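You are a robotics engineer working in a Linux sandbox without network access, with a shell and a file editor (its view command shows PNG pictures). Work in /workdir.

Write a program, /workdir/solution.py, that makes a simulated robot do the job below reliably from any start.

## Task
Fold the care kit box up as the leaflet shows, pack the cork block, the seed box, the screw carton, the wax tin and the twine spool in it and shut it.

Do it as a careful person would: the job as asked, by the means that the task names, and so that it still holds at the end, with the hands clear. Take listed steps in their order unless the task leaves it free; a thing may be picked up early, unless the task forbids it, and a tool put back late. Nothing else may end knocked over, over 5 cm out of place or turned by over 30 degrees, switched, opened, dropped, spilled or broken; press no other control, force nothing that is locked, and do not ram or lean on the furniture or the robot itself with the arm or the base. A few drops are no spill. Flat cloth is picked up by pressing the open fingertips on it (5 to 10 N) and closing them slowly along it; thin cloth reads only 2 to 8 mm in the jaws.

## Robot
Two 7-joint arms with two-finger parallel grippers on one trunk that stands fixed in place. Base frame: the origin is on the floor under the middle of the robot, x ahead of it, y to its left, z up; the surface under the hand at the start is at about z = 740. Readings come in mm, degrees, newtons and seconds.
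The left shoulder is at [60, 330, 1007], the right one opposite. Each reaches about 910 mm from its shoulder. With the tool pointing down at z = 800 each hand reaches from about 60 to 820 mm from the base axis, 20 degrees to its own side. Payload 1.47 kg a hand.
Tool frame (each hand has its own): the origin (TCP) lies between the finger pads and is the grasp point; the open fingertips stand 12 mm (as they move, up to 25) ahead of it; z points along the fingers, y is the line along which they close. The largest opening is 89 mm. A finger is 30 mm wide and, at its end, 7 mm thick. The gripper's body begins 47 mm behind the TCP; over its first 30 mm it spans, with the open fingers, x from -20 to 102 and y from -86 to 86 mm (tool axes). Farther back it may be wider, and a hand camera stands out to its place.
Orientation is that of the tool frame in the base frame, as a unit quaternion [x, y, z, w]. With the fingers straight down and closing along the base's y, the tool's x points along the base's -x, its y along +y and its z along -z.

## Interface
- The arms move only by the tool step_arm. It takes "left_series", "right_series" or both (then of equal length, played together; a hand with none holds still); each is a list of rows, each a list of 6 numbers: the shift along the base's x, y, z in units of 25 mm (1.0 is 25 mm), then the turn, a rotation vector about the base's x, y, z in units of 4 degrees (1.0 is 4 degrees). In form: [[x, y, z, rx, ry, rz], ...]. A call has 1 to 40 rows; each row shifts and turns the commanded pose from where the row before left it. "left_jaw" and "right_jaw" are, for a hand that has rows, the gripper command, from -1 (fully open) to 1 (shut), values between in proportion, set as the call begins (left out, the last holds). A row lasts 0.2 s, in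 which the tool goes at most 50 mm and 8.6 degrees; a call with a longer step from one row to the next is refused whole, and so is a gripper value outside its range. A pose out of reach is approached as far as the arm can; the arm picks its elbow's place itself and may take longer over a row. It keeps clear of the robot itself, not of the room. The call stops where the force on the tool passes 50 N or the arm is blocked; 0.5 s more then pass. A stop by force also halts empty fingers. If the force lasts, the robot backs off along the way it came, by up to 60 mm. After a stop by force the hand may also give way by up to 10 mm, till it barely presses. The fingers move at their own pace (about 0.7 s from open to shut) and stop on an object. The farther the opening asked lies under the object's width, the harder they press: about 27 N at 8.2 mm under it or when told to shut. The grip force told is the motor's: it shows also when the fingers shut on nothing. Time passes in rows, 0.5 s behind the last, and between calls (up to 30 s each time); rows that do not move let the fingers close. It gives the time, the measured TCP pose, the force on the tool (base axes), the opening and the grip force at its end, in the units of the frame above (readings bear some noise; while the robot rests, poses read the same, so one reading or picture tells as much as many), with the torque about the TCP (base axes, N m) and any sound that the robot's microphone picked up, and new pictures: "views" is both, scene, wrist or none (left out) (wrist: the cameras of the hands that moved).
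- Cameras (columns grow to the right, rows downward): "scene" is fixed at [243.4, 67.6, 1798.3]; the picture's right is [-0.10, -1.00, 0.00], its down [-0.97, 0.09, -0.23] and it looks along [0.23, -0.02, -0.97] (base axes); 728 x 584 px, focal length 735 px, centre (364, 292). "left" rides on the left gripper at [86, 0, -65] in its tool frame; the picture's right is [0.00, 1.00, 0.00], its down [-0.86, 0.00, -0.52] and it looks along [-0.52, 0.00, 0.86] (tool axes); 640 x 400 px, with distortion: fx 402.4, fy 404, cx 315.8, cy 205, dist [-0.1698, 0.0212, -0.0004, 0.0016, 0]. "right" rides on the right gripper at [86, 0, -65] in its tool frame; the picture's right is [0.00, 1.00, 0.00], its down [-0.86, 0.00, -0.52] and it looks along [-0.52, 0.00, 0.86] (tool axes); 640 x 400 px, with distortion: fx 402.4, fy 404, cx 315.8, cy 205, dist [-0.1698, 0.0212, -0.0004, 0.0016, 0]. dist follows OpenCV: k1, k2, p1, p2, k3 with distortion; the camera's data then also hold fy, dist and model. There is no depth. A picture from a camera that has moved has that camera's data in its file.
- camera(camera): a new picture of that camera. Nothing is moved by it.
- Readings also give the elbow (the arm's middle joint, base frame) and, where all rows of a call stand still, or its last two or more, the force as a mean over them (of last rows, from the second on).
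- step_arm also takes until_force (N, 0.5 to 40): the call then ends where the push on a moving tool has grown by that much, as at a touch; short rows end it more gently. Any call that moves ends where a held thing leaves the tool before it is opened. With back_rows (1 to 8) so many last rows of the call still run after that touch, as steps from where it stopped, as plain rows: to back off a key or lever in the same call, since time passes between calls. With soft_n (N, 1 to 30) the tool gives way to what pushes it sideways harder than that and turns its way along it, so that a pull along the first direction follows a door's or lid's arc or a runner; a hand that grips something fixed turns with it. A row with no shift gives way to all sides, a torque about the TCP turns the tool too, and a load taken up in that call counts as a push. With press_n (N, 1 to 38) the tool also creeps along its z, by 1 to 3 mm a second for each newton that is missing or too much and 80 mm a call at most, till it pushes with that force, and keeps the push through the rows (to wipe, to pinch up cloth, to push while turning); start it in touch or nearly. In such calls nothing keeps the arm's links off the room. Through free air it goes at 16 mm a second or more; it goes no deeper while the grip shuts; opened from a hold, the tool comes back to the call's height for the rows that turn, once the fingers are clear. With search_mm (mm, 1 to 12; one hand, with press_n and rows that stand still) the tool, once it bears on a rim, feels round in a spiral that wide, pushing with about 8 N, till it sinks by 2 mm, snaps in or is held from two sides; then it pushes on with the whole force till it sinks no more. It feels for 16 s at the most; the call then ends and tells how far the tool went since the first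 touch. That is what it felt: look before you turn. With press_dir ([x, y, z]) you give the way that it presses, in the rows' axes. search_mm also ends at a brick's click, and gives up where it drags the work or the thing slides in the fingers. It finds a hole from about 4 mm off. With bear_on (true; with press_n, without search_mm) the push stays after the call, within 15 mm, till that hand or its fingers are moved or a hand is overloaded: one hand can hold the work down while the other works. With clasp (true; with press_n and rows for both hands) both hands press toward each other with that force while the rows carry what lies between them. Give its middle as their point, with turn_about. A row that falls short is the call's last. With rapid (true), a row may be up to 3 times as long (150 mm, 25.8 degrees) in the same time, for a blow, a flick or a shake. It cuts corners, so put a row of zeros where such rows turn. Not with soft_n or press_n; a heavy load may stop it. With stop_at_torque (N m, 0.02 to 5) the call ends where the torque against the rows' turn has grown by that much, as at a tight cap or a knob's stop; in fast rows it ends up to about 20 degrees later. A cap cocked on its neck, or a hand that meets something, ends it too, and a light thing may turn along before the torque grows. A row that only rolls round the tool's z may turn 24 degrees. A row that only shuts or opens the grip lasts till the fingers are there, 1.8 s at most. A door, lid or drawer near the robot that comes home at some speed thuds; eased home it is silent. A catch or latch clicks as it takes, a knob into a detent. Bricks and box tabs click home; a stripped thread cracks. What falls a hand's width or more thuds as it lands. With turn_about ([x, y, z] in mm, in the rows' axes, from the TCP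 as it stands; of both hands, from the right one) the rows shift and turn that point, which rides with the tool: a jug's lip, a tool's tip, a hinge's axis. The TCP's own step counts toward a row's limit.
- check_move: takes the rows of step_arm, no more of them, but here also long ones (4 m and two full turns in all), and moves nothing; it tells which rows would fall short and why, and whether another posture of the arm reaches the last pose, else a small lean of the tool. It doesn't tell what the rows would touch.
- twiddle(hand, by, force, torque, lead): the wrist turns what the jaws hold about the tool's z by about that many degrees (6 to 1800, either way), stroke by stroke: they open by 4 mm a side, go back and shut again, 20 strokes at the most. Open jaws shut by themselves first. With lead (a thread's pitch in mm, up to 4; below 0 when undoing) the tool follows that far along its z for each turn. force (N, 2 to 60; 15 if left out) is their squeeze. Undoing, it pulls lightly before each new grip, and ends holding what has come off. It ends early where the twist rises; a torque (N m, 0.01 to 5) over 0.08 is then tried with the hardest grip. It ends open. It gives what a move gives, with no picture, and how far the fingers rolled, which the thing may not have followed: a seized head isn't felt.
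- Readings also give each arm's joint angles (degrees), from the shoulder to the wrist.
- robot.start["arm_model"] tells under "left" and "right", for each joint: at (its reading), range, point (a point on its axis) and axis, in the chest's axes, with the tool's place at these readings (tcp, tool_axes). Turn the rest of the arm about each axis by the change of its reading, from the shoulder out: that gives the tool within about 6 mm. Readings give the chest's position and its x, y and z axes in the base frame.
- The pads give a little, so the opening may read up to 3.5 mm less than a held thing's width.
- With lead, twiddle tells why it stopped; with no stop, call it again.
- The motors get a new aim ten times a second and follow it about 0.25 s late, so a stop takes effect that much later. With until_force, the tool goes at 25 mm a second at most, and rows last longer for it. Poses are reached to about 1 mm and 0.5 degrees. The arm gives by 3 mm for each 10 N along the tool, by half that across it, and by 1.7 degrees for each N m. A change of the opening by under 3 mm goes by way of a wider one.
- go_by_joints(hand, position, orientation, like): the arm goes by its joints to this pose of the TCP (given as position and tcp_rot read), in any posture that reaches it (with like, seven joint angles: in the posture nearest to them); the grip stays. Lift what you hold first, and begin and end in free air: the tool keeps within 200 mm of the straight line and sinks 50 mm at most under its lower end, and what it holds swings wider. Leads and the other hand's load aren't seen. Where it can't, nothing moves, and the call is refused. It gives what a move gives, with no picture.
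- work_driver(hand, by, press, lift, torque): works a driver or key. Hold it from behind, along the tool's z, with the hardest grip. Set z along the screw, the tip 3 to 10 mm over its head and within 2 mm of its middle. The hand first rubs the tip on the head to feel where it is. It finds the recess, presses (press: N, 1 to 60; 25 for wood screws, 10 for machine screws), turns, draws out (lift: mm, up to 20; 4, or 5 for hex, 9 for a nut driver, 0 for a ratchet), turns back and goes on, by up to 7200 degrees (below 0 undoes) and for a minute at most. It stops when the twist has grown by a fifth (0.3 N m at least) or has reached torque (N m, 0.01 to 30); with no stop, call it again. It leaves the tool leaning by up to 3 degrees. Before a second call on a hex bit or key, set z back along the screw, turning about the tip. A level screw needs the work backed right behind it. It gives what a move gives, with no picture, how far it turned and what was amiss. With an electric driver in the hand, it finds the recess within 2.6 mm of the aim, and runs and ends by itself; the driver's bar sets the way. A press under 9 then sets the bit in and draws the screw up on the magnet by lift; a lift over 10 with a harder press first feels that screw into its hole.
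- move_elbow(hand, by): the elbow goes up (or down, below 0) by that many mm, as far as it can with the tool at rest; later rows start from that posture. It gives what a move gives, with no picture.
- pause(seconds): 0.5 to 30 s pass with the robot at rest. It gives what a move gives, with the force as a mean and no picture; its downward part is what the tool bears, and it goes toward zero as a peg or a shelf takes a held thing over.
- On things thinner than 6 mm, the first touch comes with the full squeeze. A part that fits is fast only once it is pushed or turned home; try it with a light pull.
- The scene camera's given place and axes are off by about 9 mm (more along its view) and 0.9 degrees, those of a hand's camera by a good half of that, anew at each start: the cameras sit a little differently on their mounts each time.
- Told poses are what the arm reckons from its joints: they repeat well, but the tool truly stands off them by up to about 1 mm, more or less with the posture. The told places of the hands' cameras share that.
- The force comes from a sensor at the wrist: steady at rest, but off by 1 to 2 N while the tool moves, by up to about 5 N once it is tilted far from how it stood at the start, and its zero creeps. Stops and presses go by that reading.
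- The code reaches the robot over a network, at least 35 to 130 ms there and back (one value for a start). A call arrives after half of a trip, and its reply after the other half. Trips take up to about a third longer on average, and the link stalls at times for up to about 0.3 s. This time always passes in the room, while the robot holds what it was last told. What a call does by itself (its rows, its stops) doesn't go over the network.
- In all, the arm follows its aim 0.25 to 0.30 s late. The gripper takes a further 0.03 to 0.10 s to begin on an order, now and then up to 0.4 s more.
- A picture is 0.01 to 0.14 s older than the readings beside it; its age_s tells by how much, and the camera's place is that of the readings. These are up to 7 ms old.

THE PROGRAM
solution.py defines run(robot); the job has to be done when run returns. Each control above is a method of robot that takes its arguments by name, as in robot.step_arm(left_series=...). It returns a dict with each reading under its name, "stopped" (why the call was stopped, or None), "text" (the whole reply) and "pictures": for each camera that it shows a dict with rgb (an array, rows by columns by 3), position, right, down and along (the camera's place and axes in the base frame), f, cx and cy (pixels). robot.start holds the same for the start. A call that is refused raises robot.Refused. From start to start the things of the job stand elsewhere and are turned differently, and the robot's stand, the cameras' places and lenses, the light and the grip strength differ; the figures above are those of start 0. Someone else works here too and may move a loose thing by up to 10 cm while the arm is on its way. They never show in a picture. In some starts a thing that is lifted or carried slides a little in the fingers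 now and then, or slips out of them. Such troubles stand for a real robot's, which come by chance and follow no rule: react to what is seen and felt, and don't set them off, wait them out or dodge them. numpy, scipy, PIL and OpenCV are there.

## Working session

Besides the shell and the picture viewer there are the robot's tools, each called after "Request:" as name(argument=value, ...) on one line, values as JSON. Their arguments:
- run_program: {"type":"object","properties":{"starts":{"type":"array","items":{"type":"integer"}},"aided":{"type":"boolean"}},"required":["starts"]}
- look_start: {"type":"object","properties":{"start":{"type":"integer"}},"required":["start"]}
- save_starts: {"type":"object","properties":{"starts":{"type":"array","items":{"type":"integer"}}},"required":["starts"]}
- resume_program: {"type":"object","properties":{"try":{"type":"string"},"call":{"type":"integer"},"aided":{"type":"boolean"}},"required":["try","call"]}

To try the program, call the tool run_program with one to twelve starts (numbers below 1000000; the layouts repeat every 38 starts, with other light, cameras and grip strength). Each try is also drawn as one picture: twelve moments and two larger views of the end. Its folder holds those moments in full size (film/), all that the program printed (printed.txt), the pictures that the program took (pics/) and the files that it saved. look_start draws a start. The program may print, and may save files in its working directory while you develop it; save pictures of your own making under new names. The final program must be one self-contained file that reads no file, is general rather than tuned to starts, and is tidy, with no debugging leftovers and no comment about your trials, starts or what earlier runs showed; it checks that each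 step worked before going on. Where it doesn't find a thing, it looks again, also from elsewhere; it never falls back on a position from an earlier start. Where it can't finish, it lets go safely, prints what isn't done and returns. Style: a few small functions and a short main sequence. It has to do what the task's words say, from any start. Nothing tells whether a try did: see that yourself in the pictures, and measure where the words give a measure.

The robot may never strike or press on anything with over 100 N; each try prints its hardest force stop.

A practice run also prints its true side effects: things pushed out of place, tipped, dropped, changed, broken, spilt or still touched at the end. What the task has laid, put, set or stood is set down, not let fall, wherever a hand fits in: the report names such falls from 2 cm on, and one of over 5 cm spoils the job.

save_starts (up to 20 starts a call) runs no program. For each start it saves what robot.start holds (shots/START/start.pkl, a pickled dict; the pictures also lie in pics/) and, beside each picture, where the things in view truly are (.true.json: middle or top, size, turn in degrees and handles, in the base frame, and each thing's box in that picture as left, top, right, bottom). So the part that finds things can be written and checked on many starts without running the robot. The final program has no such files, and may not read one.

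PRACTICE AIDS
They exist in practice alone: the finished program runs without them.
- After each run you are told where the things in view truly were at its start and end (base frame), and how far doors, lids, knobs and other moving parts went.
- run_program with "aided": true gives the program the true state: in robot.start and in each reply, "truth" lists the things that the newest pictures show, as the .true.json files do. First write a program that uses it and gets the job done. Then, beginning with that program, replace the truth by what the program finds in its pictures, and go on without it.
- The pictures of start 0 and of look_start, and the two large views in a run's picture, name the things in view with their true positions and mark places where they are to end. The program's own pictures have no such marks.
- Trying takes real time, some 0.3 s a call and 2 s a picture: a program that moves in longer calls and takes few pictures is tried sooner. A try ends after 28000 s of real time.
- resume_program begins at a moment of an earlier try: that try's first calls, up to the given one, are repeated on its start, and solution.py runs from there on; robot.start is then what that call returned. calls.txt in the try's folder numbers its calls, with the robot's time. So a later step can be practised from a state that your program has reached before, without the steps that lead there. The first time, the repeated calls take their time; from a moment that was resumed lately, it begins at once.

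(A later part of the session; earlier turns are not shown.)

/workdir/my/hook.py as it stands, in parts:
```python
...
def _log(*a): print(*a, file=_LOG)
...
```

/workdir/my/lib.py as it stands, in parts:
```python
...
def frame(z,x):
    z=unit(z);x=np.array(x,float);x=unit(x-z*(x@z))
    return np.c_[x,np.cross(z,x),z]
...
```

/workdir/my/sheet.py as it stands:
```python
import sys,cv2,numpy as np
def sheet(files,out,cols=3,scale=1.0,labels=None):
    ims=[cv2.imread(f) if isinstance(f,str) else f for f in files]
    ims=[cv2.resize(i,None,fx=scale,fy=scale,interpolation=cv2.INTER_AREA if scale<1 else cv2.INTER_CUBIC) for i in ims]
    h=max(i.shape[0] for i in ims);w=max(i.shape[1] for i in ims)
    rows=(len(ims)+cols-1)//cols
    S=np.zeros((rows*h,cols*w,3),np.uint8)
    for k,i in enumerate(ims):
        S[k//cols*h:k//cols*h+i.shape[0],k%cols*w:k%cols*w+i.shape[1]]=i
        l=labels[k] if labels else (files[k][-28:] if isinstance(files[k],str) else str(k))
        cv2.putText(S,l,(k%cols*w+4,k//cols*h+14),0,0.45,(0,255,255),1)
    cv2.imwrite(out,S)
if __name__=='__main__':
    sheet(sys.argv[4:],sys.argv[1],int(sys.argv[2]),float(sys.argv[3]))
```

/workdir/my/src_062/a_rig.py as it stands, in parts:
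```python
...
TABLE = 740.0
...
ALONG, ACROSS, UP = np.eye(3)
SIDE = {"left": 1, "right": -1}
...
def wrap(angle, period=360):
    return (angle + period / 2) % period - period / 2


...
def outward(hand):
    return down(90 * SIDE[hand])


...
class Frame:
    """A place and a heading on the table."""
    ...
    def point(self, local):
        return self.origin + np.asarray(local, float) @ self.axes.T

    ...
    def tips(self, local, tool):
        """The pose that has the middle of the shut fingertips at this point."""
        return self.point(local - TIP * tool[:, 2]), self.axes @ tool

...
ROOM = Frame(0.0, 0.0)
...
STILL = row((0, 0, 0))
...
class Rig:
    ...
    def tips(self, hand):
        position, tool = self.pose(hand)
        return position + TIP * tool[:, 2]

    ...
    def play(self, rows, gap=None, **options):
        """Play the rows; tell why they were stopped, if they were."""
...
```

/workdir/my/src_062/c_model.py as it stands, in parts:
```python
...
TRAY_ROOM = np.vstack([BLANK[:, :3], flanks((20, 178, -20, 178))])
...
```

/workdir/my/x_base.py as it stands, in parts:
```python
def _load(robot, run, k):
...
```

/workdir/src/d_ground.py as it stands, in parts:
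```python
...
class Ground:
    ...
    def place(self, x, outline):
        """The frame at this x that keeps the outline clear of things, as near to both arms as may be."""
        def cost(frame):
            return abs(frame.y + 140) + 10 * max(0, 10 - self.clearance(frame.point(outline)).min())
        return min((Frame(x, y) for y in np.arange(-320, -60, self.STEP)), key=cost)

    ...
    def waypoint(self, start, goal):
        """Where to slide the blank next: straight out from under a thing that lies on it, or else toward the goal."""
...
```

```bash
cd /workdir; for r in 062_start1 062_start5 063_start16 064_start16 058_start7 065_start54 065_start17; do echo "## $r"; grep "passed its limit" runs/$r/log.txt | cut -c1-200 | head -6; done; sed -n 39,41p runs/065_start54/calls.txt | cut -c1-400; cat my/hook.py
```

```text
## 062_start1
897 t1715 tuck_flap<shut_lid L [-76.3  -0.   35.1] F[ 0.3  0.1 -0.9] g88.7 R [47.1  3.  81.5] F[0.2 0.1 1.8] g0.0 !! stopped in row 11 (right hand): the force on the tool passed its limit at 51 N (the
TROUBLE Trouble('stopped in row 11 (right hand): the force on the tool passed its limit at 51 N (the readings are from after the stop); the commanded pose is now the measured one') move<tuck_flap<shut
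923 t1785 tuck_flap<shut_lid L [-76.1   0.3  34.9] F[ 0.1  0.2 -1.3] g88.7 R [48.3  1.6 81.7] F[ 1.1 -0.1  2. ] g0.0 !! stopped in row 11 (right hand): the force on the tool passed its limit at 50 N (
TROUBLE Trouble('stopped in row 11 (right hand): the force on the tool passed its limit at 50 N (the readings are from after the stop); the commanded pose is now the measured one') move<tuck_flap<shut
949 t1850 tuck_flap<shut_lid L [-75.4   0.2  35.6] F[-0.2  0.2 -1.1] g88.7 R [46.9  1.1 81.2] F[0.7 0.  2.3] g0.0 !! stopped in row 10 (right hand): the force on the tool passed its limit at 52 N (the
TROUBLE Trouble('stopped in row 10 (right hand): the force on the tool passed its limit at 52 N (the readings are from after the stop); the commanded pose is now the measured one') move<tuck_flap<shut
## 062_start5
26 t38 slide_blank<place_blank L [-94.1 108.7   2.7] F[-0.3 -0.4  0.8] g0.0 R [ 210.9 -115.8    2.8] F[-0.4 -0.5  1. ] g0.0 !! stopped in row 9 (left hand): the force on the tool passed its limit at 5
## 063_start16
46 t74 slide_blank<place_blank L [-113.9   98.7    2.9] F[-0.1 -0.5  1. ] g0.0 R [225.7 -65.4   3.4] F[-0.8 -1.   5.4] g0.0 j3=-145 !! stopped in row 15 (right hand): the force on the tool passed its 
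## 064_start16
38 t60 slide_blank<place_blank L [-98.7 122.1   3. ] F[-0.  -0.4  0.4] g0.0 R [ 203.8 -104.9    3. ] F[0.  0.3 1.8] g0.0 !! stopped in row 8 (right hand): the force on the tool passed its limit at 50 
44 t69 slide_blank<place_blank L [-102.   118.4    2.9] F[-0.4 -0.6  1.5] g0.0 R [209.8 -93.2   3. ] F[0.  0.1 1.7] g0.0 !! stopped in row 10 (right hand): the force on the tool passed its limit at 50
50 t79 slide_blank<place_blank L [-110.9  111.5    2.9] F[-0.3 -0.4  1.2] g0.0 R [215.  -76.    2.8] F[-0.7 -0.1  2.8] g0.0 !! stopped in row 12 (right hand): the force on the tool passed its limit at
586 t1083 draw_clear<pack L [-46.6  14.2 120.1] F[-0.1 -1.1  0.2] g0.0 R [ 57.8 -72.   71.6] F[ 1.4 -0.9  0.9] g0.0 !! stopped in row 25 (right hand): the force on the tool passed its limit at 50 N (t
TROUBLE Trouble('stopped in row 25 (right hand): the force on the tool passed its limit at 50 N (the readings are from after the stop) (hand on the other arm); the commanded pose is now the measured o
599 t1109 draw_clear<pack L [-58.    7.  114.9] F[-0.2  0.5  0.3] g0.0 R [ 57.5 -67.2  68.3] F[ 0.5 -0.   0.6] g0.0 !! stopped in row 25 (right hand): the force on the tool passed its limit at 50 N (t
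## 058_start7
196 t356 slide_blank<place_blank L [197.3 113.3   7.7] F[-0.1 -0.5 -0.2] g0.0 R [ 196.9 -113.4    4. ] F[-0.2 -0.4  0.2] g0.0 !! stopped in row 8 (left hand): the force on the tool passed its limit at
TROUBLE Trouble('stopped in row 8 (left hand): the force on the tool passed its limit at 50 N (the readings are from after the stop); the commanded pose is now the measured one') move<slide_blank<plac
## 065_start54
38 t63 slide_blank<place_blank L [-100.2  121.9    3.1] F[-0.1 -0.5  1.3] g0.0 R [204.6 -99.7   3. ] F[-0.  -0.4  3.8] g0.0 !! stopped in row 9 (right hand): the force on the tool passed its limit at 
46 t73 slide_blank<place_blank L [-96.8 123.4   3. ] F[-0.6  0.  -0.1] g0.0 R [ 200.  -111.     3.6] F[0.1 0.4 1. ] g0.0 !! stopped in row 7 (right hand): the force on the tool passed its limit at 50 
## 065_start17
26 t46 slide_blank<place_blank L [-91.6  78.1   2.2] F[0.  0.1 1.2] g0.0 R [258.3 -70.5   2.6] F[0.8 0.2 0.3] g0.0 !! stopped in row 17 (left hand): the force on the tool passed its limit at 50 N (the
39 63.7 s step_arm
40 65.4 s step_arm
41 65.5 s camera


# ======== dev hook (never in the final program)
import pickle as _pk, time as _tm, sys as _sys, traceback as _tb, json as _js
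_LOG = open("log.txt", "a", buffering=1)
_D = dict(n=0, job=None, truth={}, t=0)
np.set_printoptions(precision=1, suppress=True, linewidth=200)
def _log(*a): print(*a, file=_LOG)
def _where():
    f = _sys._getframe(1); names = []
    while f:
        n = f.f_code.co_name
        if f.f_globals is globals() and n[0] not in "_<" and n not in ("call", "play", "attempt", "move", "go", "run", "insist"): names.append(n)
        f = f.f_back
    return "<".join(names[:3])
def _true_box():
    t = _D["truth"].get("care kit box")
    return t and Frame(t["centre"][0], t["centre"][1], wrap(t["yaw"] + 90))
class _Proxy:
    def __init__(s, robot): s._r = robot; s.start = robot.start; s.Refused = robot.Refused; s._take(robot.start)
    def _take(s, r):
        t = r.get("truth")
        _D["t"] = r.get("t") or _D["t"]
        if t:
            now = {x["name"].replace("care kit box ", ""): x for x in (t["things"] if isinstance(t, dict) else t)}
            _D["truth"].update(now); _D["fresh"] = now
    def __getattr__(s, name):
        def _f(**kw):
            _D["n"] += 1
            try: r = getattr(s._r, name)(**kw)
            except Exception as e:
                _log(_D["n"], _where(), "REFUSED", e); raise
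            s._take(r); job = _D["job"]; B = job.box if job and job.box else ROOM
            if name == "camera":
                fr = _D.get("fresh", {}); T = _true_box()
                _log(_D["n"], _where(), "PIC", kw["camera"], T and "box %.1f %.1f %.1f" % (T.x, T.y, T.yaw),
                     " ".join("%s=%.0f" % ("".join(w[0] for w in k.split()), v["now"]) for k, v in fr.items() if "now" in v and abs(v["now"]) > .6))
                _js.dump(dict(n=_D["n"], where=_where(), hand=kw["camera"], truth=_D["truth"], fresh=list(fr), box=[B.x, B.y, B.yaw],
                              pose=[job.rig.now[kw["camera"] + k] for k in ("_position", "_tcp_rot", "_finger_gap")] if kw["camera"] != "scene" else None,
                              other=[job.rig.now[OTHER[kw["camera"]] + k] for k in ("_position", "_tcp_rot", "_finger_gap")] if kw["camera"] != "scene" else None), _PICS)
                _PICS.write("\n"); _PICS.flush()
                return r
            out = []
            for h in SIDE:
                if h + "_series" in kw or kw.get("hand") == h or name == "pause" or (job and h in job.rig.bearing and r["stopped"]):
                    R = Rotation.from_quat(r[h + "_tcp_rot"]).as_matrix()
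                    out.append("%s %s F%s g%.1f" % (h[0].upper(), B.local(np.array(r[h + "_position"]) + TIP * R[:, 2]), np.array(r[h + "_contact_force"]) @ B.axes, r[h + "_finger_gap"]) + (" j3=%.0f" % r[h + "_joint angles"][2] if abs(r[h + "_joint angles"][2]) > 55 else ""))
            notes = [l[:200] for l in r["text"].split("\n") if any(w in l for w in ("reach", "short", "heard", "stopp")) and name != "move_elbow"]
            _log(_D["n"], "t%.0f" % r["t"], _where(), *out, *(["!!"] + notes if notes else []))
            return r
        return _f
_PICS = open("pics.jsonl", "a")
_recognise = Job.recognise
def _rec(self, view):
    old = self.box; ok = _recognise(self, view); T = _true_box()
    if T and "care kit box" in _D.get("fresh", {}):
        e = np.r_[T.local(self.box.origin)[:2], wrap(self.box.yaw - T.yaw)]
        _log("   recognise", ok, "err", e, "agree %.2f" % agreement([view], self.edges(view.hand), self.box), "was off", np.r_[T.local(old.origin)[:2], wrap(old.yaw - T.yaw)])
        if DEV.get("box") and (not ok or np.abs(e).max() > DEV["box"]):
            self.box = T; _log("   TRUTH USED"); return True
    else: _log("   recognise", ok, "%.1f %.1f %.1f" % (self.box.x, self.box.y, self.box.yaw), "agree %.2f" % agreement([view], self.edges(view.hand), self.box))
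    return ok
Job.recognise = _rec
_spot = spot
def spot(job, view, good):
    q = good.quality; _spot(job, view, good); ok = good.quality > q; t = _D.get("fresh", {}).get(good.name)
    if t:
        e = ok and np.array([good.frame.x - t["centre"][0], good.frame.y - t["centre"][1], 0 if good.shape.round else wrap(good.frame.yaw - t["yaw"], 180)])
        _log("   spot", good.name, ok, "q%.2f" % good.quality, "err", e, "floor", good.floor, "shape", good.shapes.index(good.shape), "true", t["centre"], t.get("tilt"))
    else: _log("   spot", good.name, ok, "q%.2f" % good.quality, good.frame and good.frame.origin, good.floor)
_fold_angle = fold_angle
def fold_angle(*a, **k):
    r = _fold_angle(*a, **k); _log("   angle", r); return r
_shows = shows
def shows(view, edges, frame, within=3):
    r = _shows(view, edges, frame, within); o, s = trace(view, edges, frame, within + 1); _log("   shows", r, "%d/%d" % (np.sum(np.abs(np.nan_to_num(o, nan=99)) < within), len(o))); return r
_let_go = let_go
def let_go(job):
    _log("TROUBLE", repr(_sys.exc_info()[1])[:300], "<".join(f.name for f in _tb.extract_tb(_sys.exc_info()[2])[::-1] if f.name not in ("require", "insist")))
    _let_go(job)
_insist = insist
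def insist(job, placing, step):
    _D["job"] = job; k = [s[2] for s in STEPS].index(step)
    if DEV.get("resume"):
        if k < DEV["resume"][1]: return
        if k == DEV["resume"][1]:
            st = _pk.load(open("/workdir/runs/%s/state%d.pkl" % tuple(DEV["resume"]), "rb"))
            job.rig.mounts, job.flat, job.box, job.station, _D["n"] = st["mounts"], st["flat"], Frame(*st["box"]), Frame(*st["station"]), st["n"]
            job.placing = globals().get(st["placing"])
            job.ground = Ground.__new__(Ground); job.ground.__dict__.update(st["ground"])
            for name, (f, floor, q) in st["goods"].items():
                G = job.goods[name]; G.frame, G.floor, G.quality = f and Frame(*f), floor, q
    if k > DEV.get("until", 99): return
    if job.ground:
        xyz = lambda f: f and (f.x, f.y, f.yaw)
        _pk.dump(dict(mounts=job.rig.mounts, flat=job.flat, box=xyz(job.box), station=xyz(job.station), placing=job.placing and job.placing.__name__, ground=job.ground.__dict__, n=_D["n"],
                      goods={n: (xyz(G.frame), G.floor, G.quality) for n, G in job.goods.items()}), open("state%d.pkl" % k, "wb"))
    _log("==== step", k, STEPS[k][0], "after call", _D["n"], "t", _D["t"], _tm.strftime("%H:%M:%S"))
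    _insist(job, placing, step, DEV.get("tries", 4))
_run = run
def run(robot):
    _run(_Proxy(robot))
```

```bash
cd /workdir; cat my/x_base.py my/xl.sh my/build.sh; sed -n 1,45p runs/065_start54/log.txt | cut -c1-150 | tail -24; cat src/d_ground.py
```

```text
def _load(robot, run, k):
    job = Job(_Proxy(robot)); _D["job"] = job
    st = _pk.load(open("/workdir/runs/%s/state%d.pkl" % (run, k), "rb"))
    job.rig.mounts, job.flat, job.box, job.station = st["mounts"], st["flat"], Frame(*st["box"]), Frame(*st["station"])
    job.placing = globals().get(st["placing"])
    job.ground = Ground.__new__(Ground); job.ground.__dict__.update(st["ground"])
    for name, (f, floor, q) in st["goods"].items():
        G = job.goods[name]; G.frame, G.floor, G.quality = f and Frame(*f), floor, q
    return job
def _watch(job, cams=("left",)):
    mv = job.rig.move
    def move(*a, **k):
        mv(*a, **k)
        for c in cams: job.rig.robot.camera(camera=c)
    job.rig.move = move
#!/bin/bash
# experiment log: moves with the angles of the picture after them
sed -E 's/^[0-9]+ t[0-9]+ [a-z_<]+ //; s/^[0-9]+ [a-z_<]* ?PIC (left|right|scene)/      /; s/ (rbe|lbe|bw|ls|rs)=[0-9]+//g; s/stopped in row/stop/; s/: the held thing left the tool.*//' runs/$1/log.txt | awk '/^       /{printf "%s",substr($0,6); next}{printf "\n%s",substr($0,1,150)}'; echo
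#!/bin/bash
# usage: build.sh "dict(...)" (dev) or build.sh (final)
cd /workdir; cat src/*.py > solution.py
if [ -n "$1" ]; then echo "DEV = $1" >> solution.py; cat my/hook.py >> solution.py; [ -n "$2" ] && cat $2 >> solution.py; fi
python3 -m pyflakes solution.py 2>/dev/null; python3 -c "exec(open('/workdir/solution.py').read().replace('open(\"log.txt\"','open(\"/tmp/log.txt\"').replace('open(\"pics.jsonl\"','open(\"/tmp/pics.jsonl\"'))"; wc -l solution.py
21 t32 survey L [499.6 -40.1 114.5] F[ 0.1 -0.3  0.1] g88.7
22 t33 raise_elbow<look<survey L [499.5 -40.6 114.9] F[ 0.1  0.1 -0.5] g88.7
23 look<survey PIC left box 529.0 -213.0 -90.0 
==== step 1 placing the flat box after call 23 t 32.9 08:33:57
24 t38 slide_blank<place_blank L [-97.6 123.3  18.4] F[-0.6 -0.2 -0.2] g0.0 R [198.3 114.1  18.1] F[0.1 0.3 0.1] g0.0
25 t39 slide_blank<place_blank L [-97.7 123.2   6. ] F[-0.  -0.2 -0.2] g0.0 R [197.9 114.1   5.3] F[ 0.2 -0.1  0. ] g0.0
26 t43 slide_blank<place_blank L [-134.    59.9    2.7] F[ 2.8  5.2 13.8] g0.0 R [161.5  52.4   2.7] F[ 2.8  5.9 13. ] g0.0
27 t44 rise<slide_blank<place_blank L [-97.8 121.8  50.7] F[ 0.1 -0.2  0. ] g0.0 R [198.8 113.7  54.7] F[-0.1  0.5  0.2] g0.0
28 t46 locate<place_blank R [169.6  -0.1 145.5] F[ 0.1 -0.1  0.3] g0.0
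29 look<locate<place_blank PIC right box 470.0 -181.0 -89.0 lf=2
   recognise True err [ 0.8 -0.9  0.6] agree 0.96 was off [ -7.7 -10.7  -0.7]
30 t48 slide_blank<place_blank L [-98.7 123.5  18.5] F[-0.2  0.4  0.5] g0.0 R [198.1 114.4  18.5] F[-0.2  0.3  0.6] g0.0
31 t49 slide_blank<place_blank L [-97.9 122.7   5. ] F[ 0.1 -0.1 -0.1] g0.0 R [197.3 113.8   5.5] F[0.1 0.6 0.3] g0.0
32 t54 slide_blank<place_blank L [-150.2   46.2    2.8] F[ 3.6  6.1 14.2] g0.0 R [122.5 157.5   2.4] F[ 5.1 -2.4 13.6] g0.0
33 t55 rise<slide_blank<place_blank L [-97.8 123.   53.6] F[ 0.2 -0.1 -0.3] g0.0 R [198.2 114.   56.9] F[0.3 0.2 0.2] g0.0
34 t57 locate<place_blank R [156.2 -58.9 146. ] F[0.3 0.5 0.2] g0.0
35 look<locate<place_blank PIC right box 450.0 -167.0 -69.0 wt=1
   recognise True err [ 0.5 -1.3 -0.3] agree 0.76 was off [ -4.  -12.9   5.6]
36 t59 slide_blank<place_blank L [-98.  122.7  17.5] F[-0.  -0.1  0.2] g0.0 R [ 198.1 -114.2   17.7] F[-0.3  0.1  0.2] g0.0
37 t60 slide_blank<place_blank L [-97.8 122.9   6.4] F[-0.   0.2  0.2] g0.0 R [ 198.1 -114.2    5.8] F[0.1 0.2 0.4] g0.0
38 t63 slide_blank<place_blank L [-100.2  121.9    3.1] F[-0.1 -0.5  1.3] g0.0 R [204.6 -99.7   3. ] F[-0.  -0.4  3.8] g0.0 !! stopped in row 9 (right
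39 t64 rise<slide_blank<place_blank L [-42.6 149.7  65.8] F[0.  0.  0.5] g0.0 R [ 140.2 -180.    65. ] F[ 0.4  0.1 -0.1] g0.0
40 t65 locate<place_blank R [129.6 -93.8 146. ] F[0.5 0.8 0.3] g0.0
41 look<locate<place_blank PIC right box 451.0 -167.0 -68.0 wt=1


# ---------------------------------------------------------------- the table

class Ground:
    """The table as the survey shows it: its wood's colour, its front edge and the room between things."""

    STEP = 4.0
    RIM = 8.0         # of a thing, that may pass for wood
    XS, YS = np.arange(200, 1000, STEP), np.arange(-720, 640, STEP)

    def __init__(self, views, blank):
        beside = blank.point(BLANK[:, :3] + 12 * BLANK[:, 3:])[None]
        self.wood = {hand: np.nanmedian([tint(view.colours(beside)) for view in views if view.hand == hand], (0, 1, 2))
                     for hand in SIDE}
        cells = grid(self.XS, self.YS, 0)
        tints = np.array([tint(view.colours(cells, blur=2)) - self.wood[view.hand] for view in views])
        seen = np.isfinite(tints[..., 0]).sum(0)
        bare = ((tints[..., 0] > -0.17) & (np.abs(tints[..., 1]) < 0.11)).sum(0) >= 0.4 * seen
        u, v, _ = np.moveaxis(blank.local(cells), -1, 0)
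        counted = (seen > 0) & ((np.abs(u - 62) > 235) | (np.abs(v) > 150))
        share = (bare & counted).sum(1) / np.maximum(counted.sum(1), 1)
        first = 3 + np.argmax((share[6:] + share[5:-1] - share[1:-5] - share[:-6])[:80])
        self.edge = self.XS[first]
        bare[:first + 3] = True
        card = (np.abs(u - 62) < 232) & (np.abs(v) < np.interp(u, *BREADTH))
        unlike = np.abs(tints - np.nanmedian(tints[:, card], (0, 1)))
        bare |= card & (((unlike[..., 0] < 0.35) & (unlike[..., 1] < 0.18)).sum(0) >= 0.4 * seen)
        cores = cv2.morphologyEx((~bare).astype(np.uint8), cv2.MORPH_OPEN, np.ones((5, 5)))
        things = cv2.morphologyEx(cv2.dilate(cores, np.ones((7, 7))) & ~bare, cv2.MORPH_CLOSE, np.ones((15, 15)))
        self.room = self.STEP * (cv2.distanceTransform(1 - things, cv2.DIST_L2, 5)
                                 - cv2.distanceTransform(things, cv2.DIST_L2, 5)) - self.RIM

    def block(self, point):
        """Note that a finger has met a thing here."""
        distance = np.hypot(self.XS[:, None] - point[0], self.YS[None, :] - point[1])
        self.room = np.minimum(self.room, distance - HALF_FINGER - self.RIM)

    def clearance(self, points):
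        """How far these points are from the nearest thing; below 0 inside one."""
        i = np.clip(np.round((points[..., 0] - self.XS[0]) / self.STEP).astype(int), 0, len(self.XS) - 1)
        j = np.clip(np.round((points[..., 1] - self.YS[0]) / self.STEP).astype(int), 0, len(self.YS) - 1)
        return self.room[i, j]

    def place(self, x, outline):
        """The frame at this x that keeps the outline clear of things, as near to both arms as may be."""
        def cost(frame):
            return abs(frame.y + 140) + 10 * max(0, 10 - self.clearance(frame.point(outline)).min())
        return min((Frame(x, y) for y in np.arange(-320, -60, self.STEP)), key=cost)

    def skirt(self, start, shift, spin):
        """The frame that is shifted and turned so much from start, set aside as the things on the way ask."""
        def cost(aside):
            x, y = np.array([start.x, start.y]) + shift + aside
            frames = [Frame(start.x + part * (x - start.x), start.y + part * (y - start.y), start.yaw + part * spin)
                      for part in (0.5, 1)]
            overlap = sum(max(0, 10 - self.clearance(frame.point(BLANK[::3, :3])).min()) for frame in frames)
            return np.linalg.norm(aside) + 10 * overlap + 10 * max(0, self.edge + 40 - x), frames[1]
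        asides = [np.array([dx, dy]) for dx in range(-80, 81, 10) for dy in range(-80, 81, 10) if np.hypot(dx, dy) < 81]
        return min(map(cost, asides), key=lambda pair: pair[0])[1]

    def waypoint(self, start, goal):
        """Where to slide the blank next: straight out from under a thing that lies on it, or else toward the goal."""
        if self.clearance(start.point(BLANK[:, :3])).min() < -20:
            free = self.skirt(start, 0, 0)
            if not free.is_near(start, 25, 1):
                return free
        shift, spin = (goal.origin - start.origin)[:2], wrap(goal.yaw - start.yaw)
        share = min(1, 110 / (np.linalg.norm(shift) + 1e-6), 25 / (abs(spin) + 1e-6))
        return goal if share == 1 else self.skirt(start, share * shift, share * spin)
```

```bash
cd /workdir; python3 my/sheet.py pics/t.png 2 0.9 shots/16/pics/000_scene.png shots/17/pics/000_scene.png shots/5/pics/000_scene.png shots/7/pics/000_scene.png
cat > my/x_slide.py <<'E'
exec(open("/workdir/my/x_base.py").read())
def run(robot):
    job = _load(robot, "065_start54", 1); rig = job.rig
    job.box = Frame(450.5, -168, -69.3)
    goal = job.ground.waypoint(job.box, job.ground.place(max(460, job.ground.edge + 50), TRAY_ROOM))
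    _log(goal.x, goal.y, goal.yaw)
    pair = dict(left=(-98, 123, 0), right=(198, -114, 0))
    def poses(frame, height):
        return {hand: ROOM.tips(frame.point(spot) + UP * (height - TABLE), outward(hand)) for hand, spot in pair.items()}
    way = [Frame(job.box.x + part * (goal.x - job.box.x), job.box.y + part * (goal.y - job.box.y),
                 job.box.yaw + part * wrap(goal.yaw - job.box.yaw)) for part in (0.5, 1)]
    rows = job.rig.rows({hand: [poses(frame, 6)[hand] for frame in way] for hand in pair}, mm=8, degrees=3)
    def tell():
        for h in SIDE: _log("   ", h, rig.now[h + "_joint angles"], rig.now[h + "_elbow"], rig.now[h + "_position"], rig.now[h + "_wrist_torque"])
    tell()
    _log(rig.robot._r.check_move(left_series=rows["left"], right_series=rows["right"])["text"][:600])
    rig.play({h: [STILL] * 5 for h in pair}, press_n=14, press_dir=[0, 0, -1]); tell()
    for k in range(0, len(rows["left"]), 2):
        rig.play({h: rows[h][k:k + 2] for h in pair}, press_n=14, press_dir=[0, 0, -1]); tell()
        if rig.now["stopped"]: _log(rig.now["text"][:900]); break
    rig.robot.camera(camera="scene"); rig.robot.camera(camera="right")
E
my/build.sh "dict(tries=8)" my/x_slide.py
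```

```text
1600 solution.py
```

View /workdir/pics/t.png

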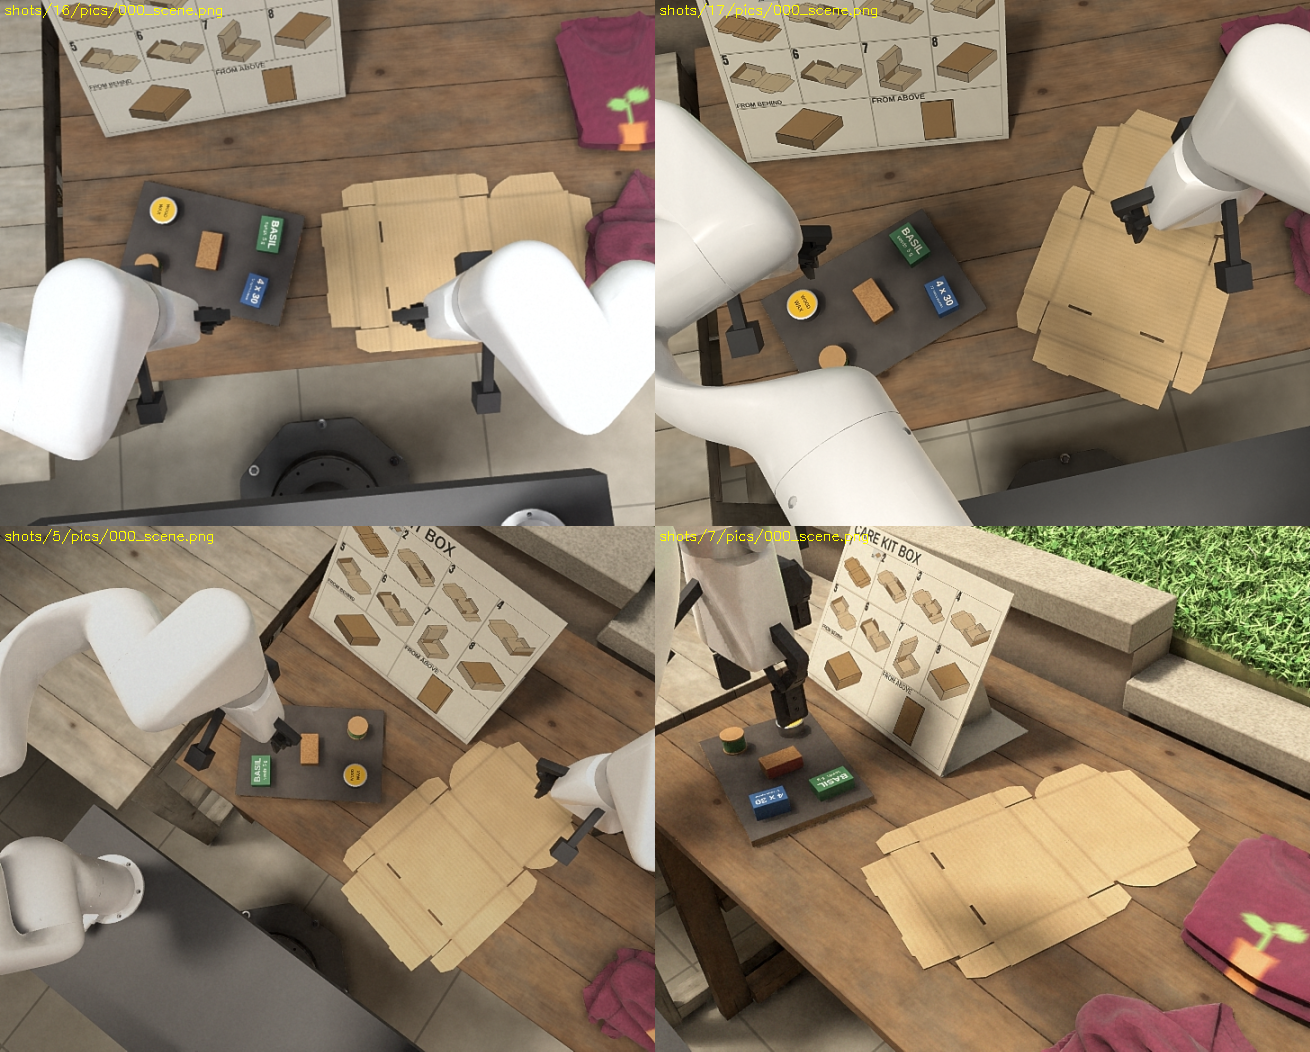

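Request:
resume_program(try="065_start54", call=37, aided=true)

```text
start 54: the program ran to its end; ended at 70 s after 11 calls; force stops 0; side effects: kit front is still touched; kit lid is still touched; kit right dust is still touched; kit left front ear is still touched; picture: runs/066_start54/film.png
truly, at the start (base frame, mm): care kit box middle [529.0, -213.0, 742.0], turned -180.0 degrees; cork block middle [573.0, 140.0, 763.0], turned 165.0 degrees; care kit box inside top [529.0, -215.0, 743.0], turned -180.0 degrees; seed box middle [591.0, 40.0, 762.0], turned 166.0 degrees; screw carton middle [501.0, 71.0, 765.0], turned 157.0 degrees; wax tin middle [646.0, 211.0, 763.0], turned 162.0 degrees; twine spool middle [555.0, 240.0, 767.0], turned 162.0 degrees; care kit box back wall middle [530.0, -309.0, 742.0], turned to 0.3 degrees (shut 90.0, open 0.0); care kit box left side middle [653.0, -212.0, 742.0], turned to 0.0 degrees (shut 90.0, open 0.0); care kit box left back ear middle [653.0, -308.0, 741.0], turned to 0.0 degrees (shut 90.0, open 0.0); care kit box front wall middle [529.0, -117.0, 742.0], turned to -0.0 degrees (shut 90.0, open 0.0); care kit box right side middle [406.0, -214.0, 742.0], turned to 0.0 degrees (shut 90.0, open 0.0); care kit box right back ear middle [407.0, -309.0, 741.0], turned to 0.0 degrees (shut 90.0, open 0.0); care kit box lid middle [530.0, -399.0, 743.0], turned to 0.4 degrees (shut 90.0, open 0.0); care kit box wall top middle [529.0, -92.0, 742.0], turned to 0.0 degrees (shut 90.0, open 0.0); care kit box left front ear middle [652.0, -115.0, 742.0], turned to -0.0 degrees (shut 90.0, open 0.0)
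truly, at the end (base frame, mm): care kit box middle [455.0, -166.0, 742.0], turned -141.0 degrees; cork block middle [573.0, 140.0, 763.0], turned 165.0 degrees; care kit box inside top [456.0, -167.0, 743.0], turned -141.0 degrees; seed box middle [591.0, 40.0, 762.0], turned 166.0 degrees; screw carton middle [501.0, 71.0, 765.0], turned 157.0 degrees; wax tin middle [646.0, 211.0, 763.0], turned 162.0 degrees; twine spool middle [555.0, 240.0, 767.0], turned 162.0 degrees; care kit box left front ear middle [488.0, -12.0, 741.0], turned to -0.1 degrees (shut 90.0, open 0.0); care kit box right lid wing middle [487.0, -384.0, 741.0], turned to 0.1 degrees (shut 90.0, open 0.0); care kit box lid middle [573.0, -310.0, 741.0], turned to 0.0 degrees (shut 90.0, open 0.0); care kit box left side middle [550.0, -88.0, 742.0], turned to -0.0 degrees (shut 90.0, open 0.0); care kit box lid flap middle [628.0, -376.0, 742.0], turned to 1.3 degrees (shut 90.0, open 0.0); care kit box front wall middle [394.0, -92.0, 741.0], turned to 0.0 degrees (shut 90.0, open 0.0); care kit box wall top middle [378.0, -73.0, 742.0], turned to 1.0 degrees (shut 90.0, open 0.0); care kit box right back ear middle [420.0, -317.0, 742.0], turned to 0.0 degrees (shut 90.0, open 0.0); care kit box inner wall middle [363.0, -54.0, 742.0], turned to -0.0 degrees (shut 90.0, open 0.0)
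truly, parts that move: care kit box back wall turns from 90 (shut) to 0 (open) degrees: 0.3 at the start, 0.1 to 0.3 on the way, 0.1 at the end; care kit box left side turns from 90 (shut) to 0 (open) degrees: 0 at the start, -0.1 to 0.5 on the way, -0 at the end; care kit box left back ear turns from 90 (shut) to 0 (open) degrees: 0 at the start, 0 to 0 on the way, 0 at the end; care kit box front wall turns from 90 (shut) to 0 (open) degrees: -0 at the start, -0.1 to 0.3 on the way, 0 at the end; care kit box right side turns from 90 (shut) to 0 (open) degrees: 0 at the start, 0 to 0 on the way, 0 at the end; care kit box right back ear turns from 90 (shut) to 0 (open) degrees: 0 at the start, 0 to 0 on the way, 0 at the end; care kit box lid turns from 90 (shut) to 0 (open) degrees: 0.4 at the start, 0 to 0.4 on the way, 0 at the end; care kit box wall top turns from 90 (shut) to 0 (open) degrees: 0 at the start, 0 to 1.1 on the way, 1 at the end
```

```bash
cd /workdir; cut -c1-220 runs/066_start54/log.txt
```

```text
453.92712837767493 -168.0 -44.30000036075035
    left [58.4, 40.5, -24.3, 97.2, 21.1, 46.5, 114.3] [197.0, 148.0, 1199.2] [529.1, -33.0, 771.0] [-0.03, 0.02, 0.01]
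    right [34.1, 4.5, -43.1, 152.3, 7.4, 24.4, 74.4] [131.0, -326.0, 1296.0] [412.3, -393.7, 770.1] [0.0, 0.02, 0.01]
every row is in reach
1 t62  L [-98.2 122.    2.5] F[-6.6 -3.8 15.4] g0.0 R [ 198.2 -114.8    2.5] F[-1.8 -3.2 10.5] g0.0
    left [58.1, 41.1, -24.0, 97.0, 21.3, 46.1, 114.1] [198.8, 147.0, 1195.9] [529.7, -33.0, 767.0] [0.05, 0.17, 0.0]
    right [33.6, 5.7, -42.3, 151.9, 9.7, 23.9, 72.7] [135.9, -322.1, 1295.2] [413.1, -394.0, 767.0] [0.0, 0.12, 0.0]
2 t63  L [-101.7  120.5    2.8] F[ 2.1  3.4 10.3] g0.0 R [ 204.4 -101.4    2.6] F[-0.9 -5.7 13. ] g0.0
    left [58.5, 40.1, -24.1, 98.9, 21.6, 44.7, 114.3] [196.0, 149.0, 1200.0] [526.9, -30.1, 767.3] [0.06, -0.13, 0.02]
    right [32.7, 8.5, -40.8, 148.8, 13.1, 25.2, 70.4] [148.0, -314.0, 1291.0] [427.8, -395.1, 767.1] [0.0, 0.17, 0.05]
3 t64  L [-107.5  116.1    2.8] F[ 3.3  4.8 11.5] g0.0 R [210.8 -85.7   2.6] F[-1.7 -5.3 20.1] g0.0
    left [59.1, 38.8, -24.3, 101.3, 21.6, 43.4, 114.2] [192.1, 151.9, 1204.9] [520.6, -26.2, 767.3] [0.09, -0.09, -0.02]
    right [31.4, 11.3, -38.9, 145.6, 16.3, 26.1, 68.5] [160.1, -307.0, 1286.2] [444.6, -395.5, 767.1] [0.05, 0.16, 0.04]
4 t65  L [-112.9  109.9    2.6] F[ 3.1  4.4 13.8] g0.0 R [216.  -73.5   2.5] F[-2.2 -5.8 14.9] g0.0
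    left [59.8, 37.5, -24.4, 103.5, 21.5, 42.3, 114.3] [187.0, 154.1, 1209.9] [512.9, -23.3, 767.1] [0.04, -0.15, -0.02]
    right [30.2, 13.6, -37.6, 142.5, 18.2, 27.7, 67.1] [171.2, -303.1, 1281.9] [458.0, -396.1, 767.0] [0.05, 0.18, 0.05]
5 t66  L [-118.6  104.2    2.5] F[ 3.2  5.1 15. ] g0.0 R [220.2 -59.6   2.6] F[-0.9 -5.7 13.1] g0.0
    left [60.6, 36.2, -24.6, 105.8, 21.4, 41.1, 114.5] [183.1, 155.9, 1215.0] [505.5, -19.9, 767.0] [0.02, -0.18, 0.0]
    right [29.3, 15.9, -36.4, 139.4, 19.6, 29.0, 66.6] [180.8, -297.9, 1277.2] [472.5, -395.1, 767.1] [0.0, 0.17, 0.05]
6 t67  L [-124.7   96.6    2.8] F[ 3.   5.8 14.6] g0.0 R [223.7 -44.9   2.6] F[-0.2 -5.5 12.7] g0.0
    left [61.5, 34.8, -24.8, 108.2, 21.2, 40.2, 114.8] [178.1, 159.1, 1220.0] [496.3, -17.0, 767.3] [0.11, -0.16, -0.02]
    right [28.5, 18.1, -35.3, 136.3, 20.8, 30.3, 66.5] [190.1, -294.1, 1272.0] [487.5, -393.1, 767.1] [-0.01, 0.15, 0.05]
7 t68  L [-129.2   89.3    2.5] F[ 2.6  5.8 14. ] g0.0 R [226.7 -30.2   2.7] F[-1.2 -5.9 14.6] g0.0
    left [62.3, 33.6, -24.9, 110.2, 21.0, 39.2, 115.2] [172.8, 162.0, 1225.1] [487.8, -15.3, 767.0] [0.08, -0.19, -0.01]
    right [27.7, 20.2, -34.2, 133.2, 21.7, 31.6, 66.4] [200.0, -290.0, 1267.0] [502.3, -390.7, 767.2] [-0.04, 0.21, 0.04]
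8 t69  L [-134.3   80.9    2.8] F[ 3.1  5.8 14.5] g0.0 R [228.7 -15.5   2.6] F[-1.4 -5.  12.3] g0.0
    left [63.3, 32.3, -25.1, 112.4, 20.9, 38.3, 115.7] [168.0, 163.9, 1229.0] [478.2, -13.5, 767.3] [0.07, -0.17, 0.0]
    right [27.1, 22.3, -33.4, 130.0, 22.5, 33.0, 66.6] [207.8, -286.0, 1261.1] [516.8, -387.4, 767.1] [-0.06, 0.11, 0.03]
9  PIC scene box 455.0 -166.0 -51.0 lf=1 wt=1
10  PIC right box 455.0 -166.0 -51.0 lf=1 wt=1
```

```bash
cd /workdir; cat src/f_fold.py; cat my/sub.py
```

```text
# ---------------------------------------------------------------- folding the tray

def arc_rows(inward, radius, start, end, count):
    """Rows along which the free edge of a panel swings up."""
    angles = np.radians(np.linspace(start, end, count + 1))
    points = radius * (np.outer(-np.cos(angles), inward) + np.outer(np.sin(angles), UP))
    return [row(step) for step in np.diff(points, axis=0)]


def pry_up(job, hand, edge, out, tool, radius, newtons, angle=45):
    """Press the side of the fingers against a flat panel's edge and take it up by friction."""
    outside = edge + (HALF_FINGER + 4) * out
    sag = 6 if job.box.point(edge)[0] < job.ground.edge - 25 else 0
    job.go(hand, [outside + TRAVEL * UP, outside + 18 * UP], tool, gap=0)
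    job.rig.attempt({hand: [job.box.tips(outside - (1 + sag) * UP, tool)]}, mm=4, rest=1, until_force=7)
    if job.rig.tips(hand)[2] > TABLE + 5:
        job.ground.block(job.rig.tips(hand))
        job.placing = None
        raise Trouble("a thing lies beside the box")
    inward = -job.box.axes @ out
    job.rig.press(hand, newtons, inward, [STILL] * 7 + arc_rows(inward, radius, 0, angle, 9))


def panel_angle(job, view, hinge, out, length, least=66):
    spots = [(along, length) for along in range(-32, 33, 4)]
    return fold_angle(view, job.box, hinge + CARD / 2 * UP, out, UP, spots, least)


def fold_panel(job, view, panel, hinge, tool, length, top, wait, newtons=15):
    """Pry a panel up, get under it and push it past upright, since it springs back."""
    hand, out = view.hand, tool[:, 0]

    def at(away, up):
        return hinge + (away + HALF_FINGER) * out + up * UP

    def under(angle, radius, up):
        cos, sin = np.cos(np.radians(angle)), np.sin(np.radians(angle))
        return at(radius * cos + CARD / 2 * sin, radius * sin + CARD / 2 * (1 - cos) + up)

    if job.lies_flat(view, panel) or panel_angle(job, view, hinge, out, length, least=5) < 25:
        pry_up(job, hand, hinge + length * out, out, tool, length, newtons)
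        job.rig.play({hand: arc_rows(-job.box.axes @ out, length, 48, 75, 5)})
        job.go(hand, [at(0.8 * length, length + 4), at(length + 4, length - 8), at(length + 4, 4)], tool, mm=20)
    else:
        job.go(hand, [at(length + 4, TRAVEL), at(length + 4, 4)], tool)
    over = list(zip(np.linspace(90, top, 5), np.linspace(0.7 * length, length - 8, 5)))
    job.go(hand, [under(angle, length, -14) for angle in (25, 40, 60)]
           + [under(angle, radius, -1) for angle, radius in over], tool, mm=9, rest=wait)
    job.go(hand, [under(angle, radius, 2) for angle, radius in over[-2::-1]]
           + [under(60, length, -8), at(0.6 * length, TRAVEL)], tool, mm=20)


def fold_side(job, hand):
    side = SIDE[hand]
    hinge, look = 101.5 * side * ACROSS, (0, 135 * side)
    view = job.pin(hand, look, (0, -45 * side), 0.15 * side * ACROSS)
    job.lift("side", "front ear", "back ear", hands=[hand])
    fold_panel(job, view, "side", hinge, outward(hand), 43.5, 150, 25)
    require(panel_angle(job, job.locate(hand, *look), hinge, side * ACROSS, 43.5) > 75, "the side doesn't stay up")


def sweep_ear(job, hand, end):
    """Swing the ear at one end (-1 front, 1 back) of a standing side inward, past square."""
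    side = SIDE[hand]

    def behind(angle, off=0, height=11):
        cos, sin = np.cos(np.radians(angle)), np.sin(np.radians(angle))
        along, normal = np.array([end * cos, -side * sin]), np.array([end * sin, side * cos])
        finger = normal / np.maximum(np.abs(normal), 0.5) * [9, HALF_FINGER]
        return (*([end * 70.8, side * 103] + 38 * along + (CARD / 2 + off) * normal + finger), height)

    job.go(hand, [behind(-5, 18, TRAVEL), behind(-5, 18)], mm=30)
    job.go(hand, [behind(angle) for angle in np.linspace(0, 152, 11)], mm=12, rest=12)
    job.go(hand, [behind(134), behind(115), behind(95), behind(78, 3), behind(78, 3, TRAVEL)], mm=25)


def fold_ears(job, hand):
    side = SIDE[hand]
    job.pin(hand, (0, 135 * side), (0, -70 * side))
    for end in (-1, 1):
        sweep_ear(job, hand, end)
    view = job.locate(hand, 0, 135 * side)
    require(all(job.lies_flat(view, panel) for panel in BEHIND_EARS), "the ears don't stay in")
    job.flat |= {(panel, hand) for panel in BEHIND_EARS}


def crease_front_wall(job):
    """Pry the inner wall up and crease it at the wall's top, which leaves a corner to push on."""
    job.pin("right", (0, -135), (48, 72), -0.15 * ALONG)
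    job.lift("front wall", "inner wall")
    job.go("right", [(-184, -25, TRAVEL + 30)], FORWARD)
    pry_up(job, "right", np.array([-164.8, -25, 0]), -ALONG, FORWARD, 90, 10, angle=30)
    job.go("right", [(-155, -25, 44), (-130, -25, 44), (-112, -25, 40), (-91, -25, 33)], FORWARD, mm=6, rest=4)
    job.go("right", [(-115, -25, 45), (-140, -25, 75), (-140, -40, 90)], FORWARD, mm=20)
    require(not job.lies_flat(job.locate("right", 0, -135), "inner wall"), "the inner wall doesn't come up")


def astride(job, hand, gap, *points, tilt=0):
    """A path of the outer pad of a hand that straddles the front wall."""
    v, tool = {"left": 77, "right": -54}[hand], turn(ACROSS, -tilt) @ outward(hand)
    return {hand: [job.box.pad((u, v, w), tool, gap) for u, w in points]}


def raise_front_wall(job):
    """Push the front wall up with one pad, catching the inner wall under the palm; the other finger then pins the base."""
    rig, path = job.rig, partial(astride, job, "right")
    view = job.pin("right", (60, -130), (48, 72), -0.15 * ALONG)
    rig.move(path(89, (-146, 85), (-146, 14)), gap=89)
    rig.move(path(64, (-129, 12), (-125, 3.5)), mm=6, gap=64)
    if job.lies_flat(view, "front wall"):
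        inward = job.box.axes @ ALONG
        rig.press("right", 12, inward, [STILL] * 6 + arc_rows(inward, 43, 5, 50, 10))
    else:
        rig.move(path(64, (-108, 8), (-100, 24)), mm=6)
    rig.move(path(64, (-96, 34), (-91, 35)), mm=6)
    rig.move(path(64, (-85, 30), (-81, 14), (-78.5, 3), tilt=12), mm=6, degrees=4)
    rig.move(path(64, (-78, 3)), degrees=4)
    job.bear_on("right", 20)
    require(rig.tips("right")[2] < TABLE + 2, "the inner wall keeps the right hand off the base")


def roll_inner_wall(job):
    """Roll the inner wall down under one fingertip, and hold it there."""
    rig, path = job.rig, partial(astride, job, "left")
    job.locate("left", 60, 130)
    job.go("left", [(-67, 100, 100)], gap=50)
    rig.move(path(50, (-92, 75)))
    rig.move(path(50, (-92, 44), (-93, 34), (-97, 24), (-97, 10), (-96, 3)), mm=5, rest=1)
    rig.move(path(26, (-78, 3.5)), gap=26, rest=2)
    rig.move(path(22, (-77, 3.5)), gap=0, rest=2)
    require(rig.gap("left") < 33, "the inner wall doesn't roll in")


def pinch_tabs_home(job):
    """Pinch the double wall with both hands, rocking them while the tabs still scrape on the base."""
    rig = job.rig

    def both(gap, u, tilt=0):
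        return astride(job, "left", gap, (u, 3.5), tilt=tilt) | astride(job, "right", gap, (u, 3.5), tilt=tilt)

    rig.move(astride(job, "right", 26, (-78, 3.5)), gap=26, rest=2)
    rig.move(both(14, -76), gap=0, rest=4)
    for tilt in (6, 12, 0, 12):
        if rig.gap("left") > 12:
            rig.move(both(14, -76, tilt), rest=3)
    rig.move(both(10, -75.4), rest=2)
    rig.play({hand: [STILL] * 4 for hand in SIDE}, gap=35)
    job.rise(*SIDE)


def lock_front_wall(job):
    raise_front_wall(job)
    roll_inner_wall(job)
    pinch_tabs_home(job)
    job.rig.move(job.hover("left", 0, 190) | job.hover("right", 60, -130))
    require(shows(job.locate("right", 60, -130), WALL_MIDDLE, job.box, within=6), "the tabs don't lock")
    job.lift("slot")


# ---------------------------------------------------------------- folding the lid

def grip_front_wall(job):
    job.rig.move(job.hover("left", -70.7, 70, TRAVEL), gap=35)
    job.go("left", [(-70.7, 70, 20)], mm=20)
    require(6 < job.rig.grip("left", 0) < 13, "the front wall is not in the left hand")


def release_front_wall(job):
    job.rig.grip("left", 35)
    job.rig.move(job.hover("left", -20, 190))


def slide_tray(job, goal):
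    """Slide the box by its front wall."""
    job.rig.move(job.hover("right", 20, -200))
    grip_front_wall(job)
    position, tool = job.rig.pose("left")
    job.rig.move({"left": [(goal.point(job.box.local(position)), goal.axes @ job.box.axes.T @ tool)],
                  "right": [goal.tips((20, -200, LOOK), outward("right"))]}, mm=12, degrees=2, rest=1)
    job.box = goal
    release_front_wall(job)
    job.locate("right", 20, -130)
    require(job.box.is_near(goal, 16, 5), "the box doesn't slide along")


def place_for_lid(job):
    slide_tray(job, job.ground.place(max(400, job.ground.edge - 10), LID_ROOM))


def place_for_packing(job):
    slide_tray(job, job.ground.place(max(470, job.ground.edge + 78), PACKING_ROOM))


def fold_wing(job, hand):
    side = SIDE[hand]
    hinge, look = np.array([198, 96.3 * side, 0]), (150, 135 * side)
    view = job.pin(hand, look, (180, -48 * side), 0.15 * side * ACROSS)
    job.lift("wing", hands=[hand])
    fold_panel(job, view, "wing", hinge, outward(hand), 35.9, 154, 25)
    require(panel_angle(job, job.locate(hand, *look), hinge, side * ACROSS, 35.9) > 78, "the wing doesn't stay up")


def fold_flap(job):
    def look_from_behind():
        job.go("right", [(290, -20, LOOK)], FORWARD)
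        return job.rig.look("right")

    hinge = np.array([256, -20, 0])
    job.pin("right", (150, -135), (180, 25), 0.15 * ALONG, lean=20)
    job.lift("flap")
    fold_panel(job, look_from_behind(), "flap", hinge, FORWARD, 34.6, 100, 2, newtons=18)
    job.locate("right", 150, -135)
    require(panel_angle(job, look_from_behind(), hinge, ALONG, 34.6, least=-10) > 25, "the flap doesn't stay up")


def lift_lid_by_flap(job):
    """Pinch the flap, bend it just enough, and lift the lid by it until a finger fits under."""
    rig, tool = job.rig, outward("right")
    job.go("right", [(266, -50, TRAVEL)], gap=60)
    job.go("right", [(266, -50, 11.5)])
    job.go("right", [(258, -50, 11.5)], gap=20, rest=2)
    job.go("right", [(256, -50, 11.5)], gap=0, rest=3)
    require(1.2 < rig.gap("right") < 7, "the flap is not in the right hand")
    held = job.box.local(rig.pose("right")[0]) - FLAP_HINGE

    def lifted(angle, lean, pull=3, off=0):
        tilt = turn(ACROSS, -lean)
        hinge = BACK_HINGE + (WALL + LID + pull) * slant(angle)
        return job.box.point(hinge + tilt @ (held + off * UP)), job.box.axes @ tilt @ tool

    rig.move({"right": [lifted(0, 14, pull=0), lifted(0, 30, pull=0)]}, degrees=4, rest=15)
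    rig.move({"right": [lifted(angle, 0.6 * angle) for angle in (5, 15, 30, 45, 55)]}, mm=14, degrees=4, rest=10)
    rig.move({"right": [lifted(40, 18), lifted(25, 3)]}, mm=14, degrees=4)
    rig.grip("right", 45)
    rig.move({"right": [lifted(25, 3, off=45)]})


def push_back_wall_up(job):
    """Push the lid forward from behind, so that the back wall folds, and let it spring back."""
    def path(*points):
        return {"right": [job.box.nose((u, -40, w), FORWARD) for u, w in points]}

    arc = [(BACK_HINGE + 176 * slant(angle) - 19 * UP)[::2] for angle in (26, 32, 40, 50)]
    job.rig.move(path((230, 170), (278, 130), (276, 40)), gap=0)
    job.rig.move(path((255, 45), *arc, (150, 125), (110, 140), (70, 142), (30, 135)), mm=12, rest=5)
    job.rig.move(path((110, 145), (200, 130), (250, 170)), mm=25)


def raise_back_wall(job):
    job.rig.move(job.hover("left", 0, 135) | job.hover("right", 60, -135))
    job.confirm("right", 60, -135)
    grip_front_wall(job)
    job.lift("back wall")
    lift_lid_by_flap(job)
    push_back_wall_up(job)
    job.go("right", [(120, -230, 170)])
    release_front_wall(job)
    require(not job.lies_flat(job.locate("right", 20, -130), "back wall"), "the back wall doesn't stay up")
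def sub(p,a,b):
    p='/workdir/src/'+p+'.py';s=open(p).read();assert a in s,(p,a);open(p,'w').write(s.replace(a,b))
def between(p,a,b,new):
    "replace from marker a up to (not including) marker b"
    p='/workdir/src/'+p+'.py';s=open(p).read();i=s.index(a);j=s.index(b,i+1) if b else len(s);open(p,'w').write(s[:i]+new+s[j:])
```

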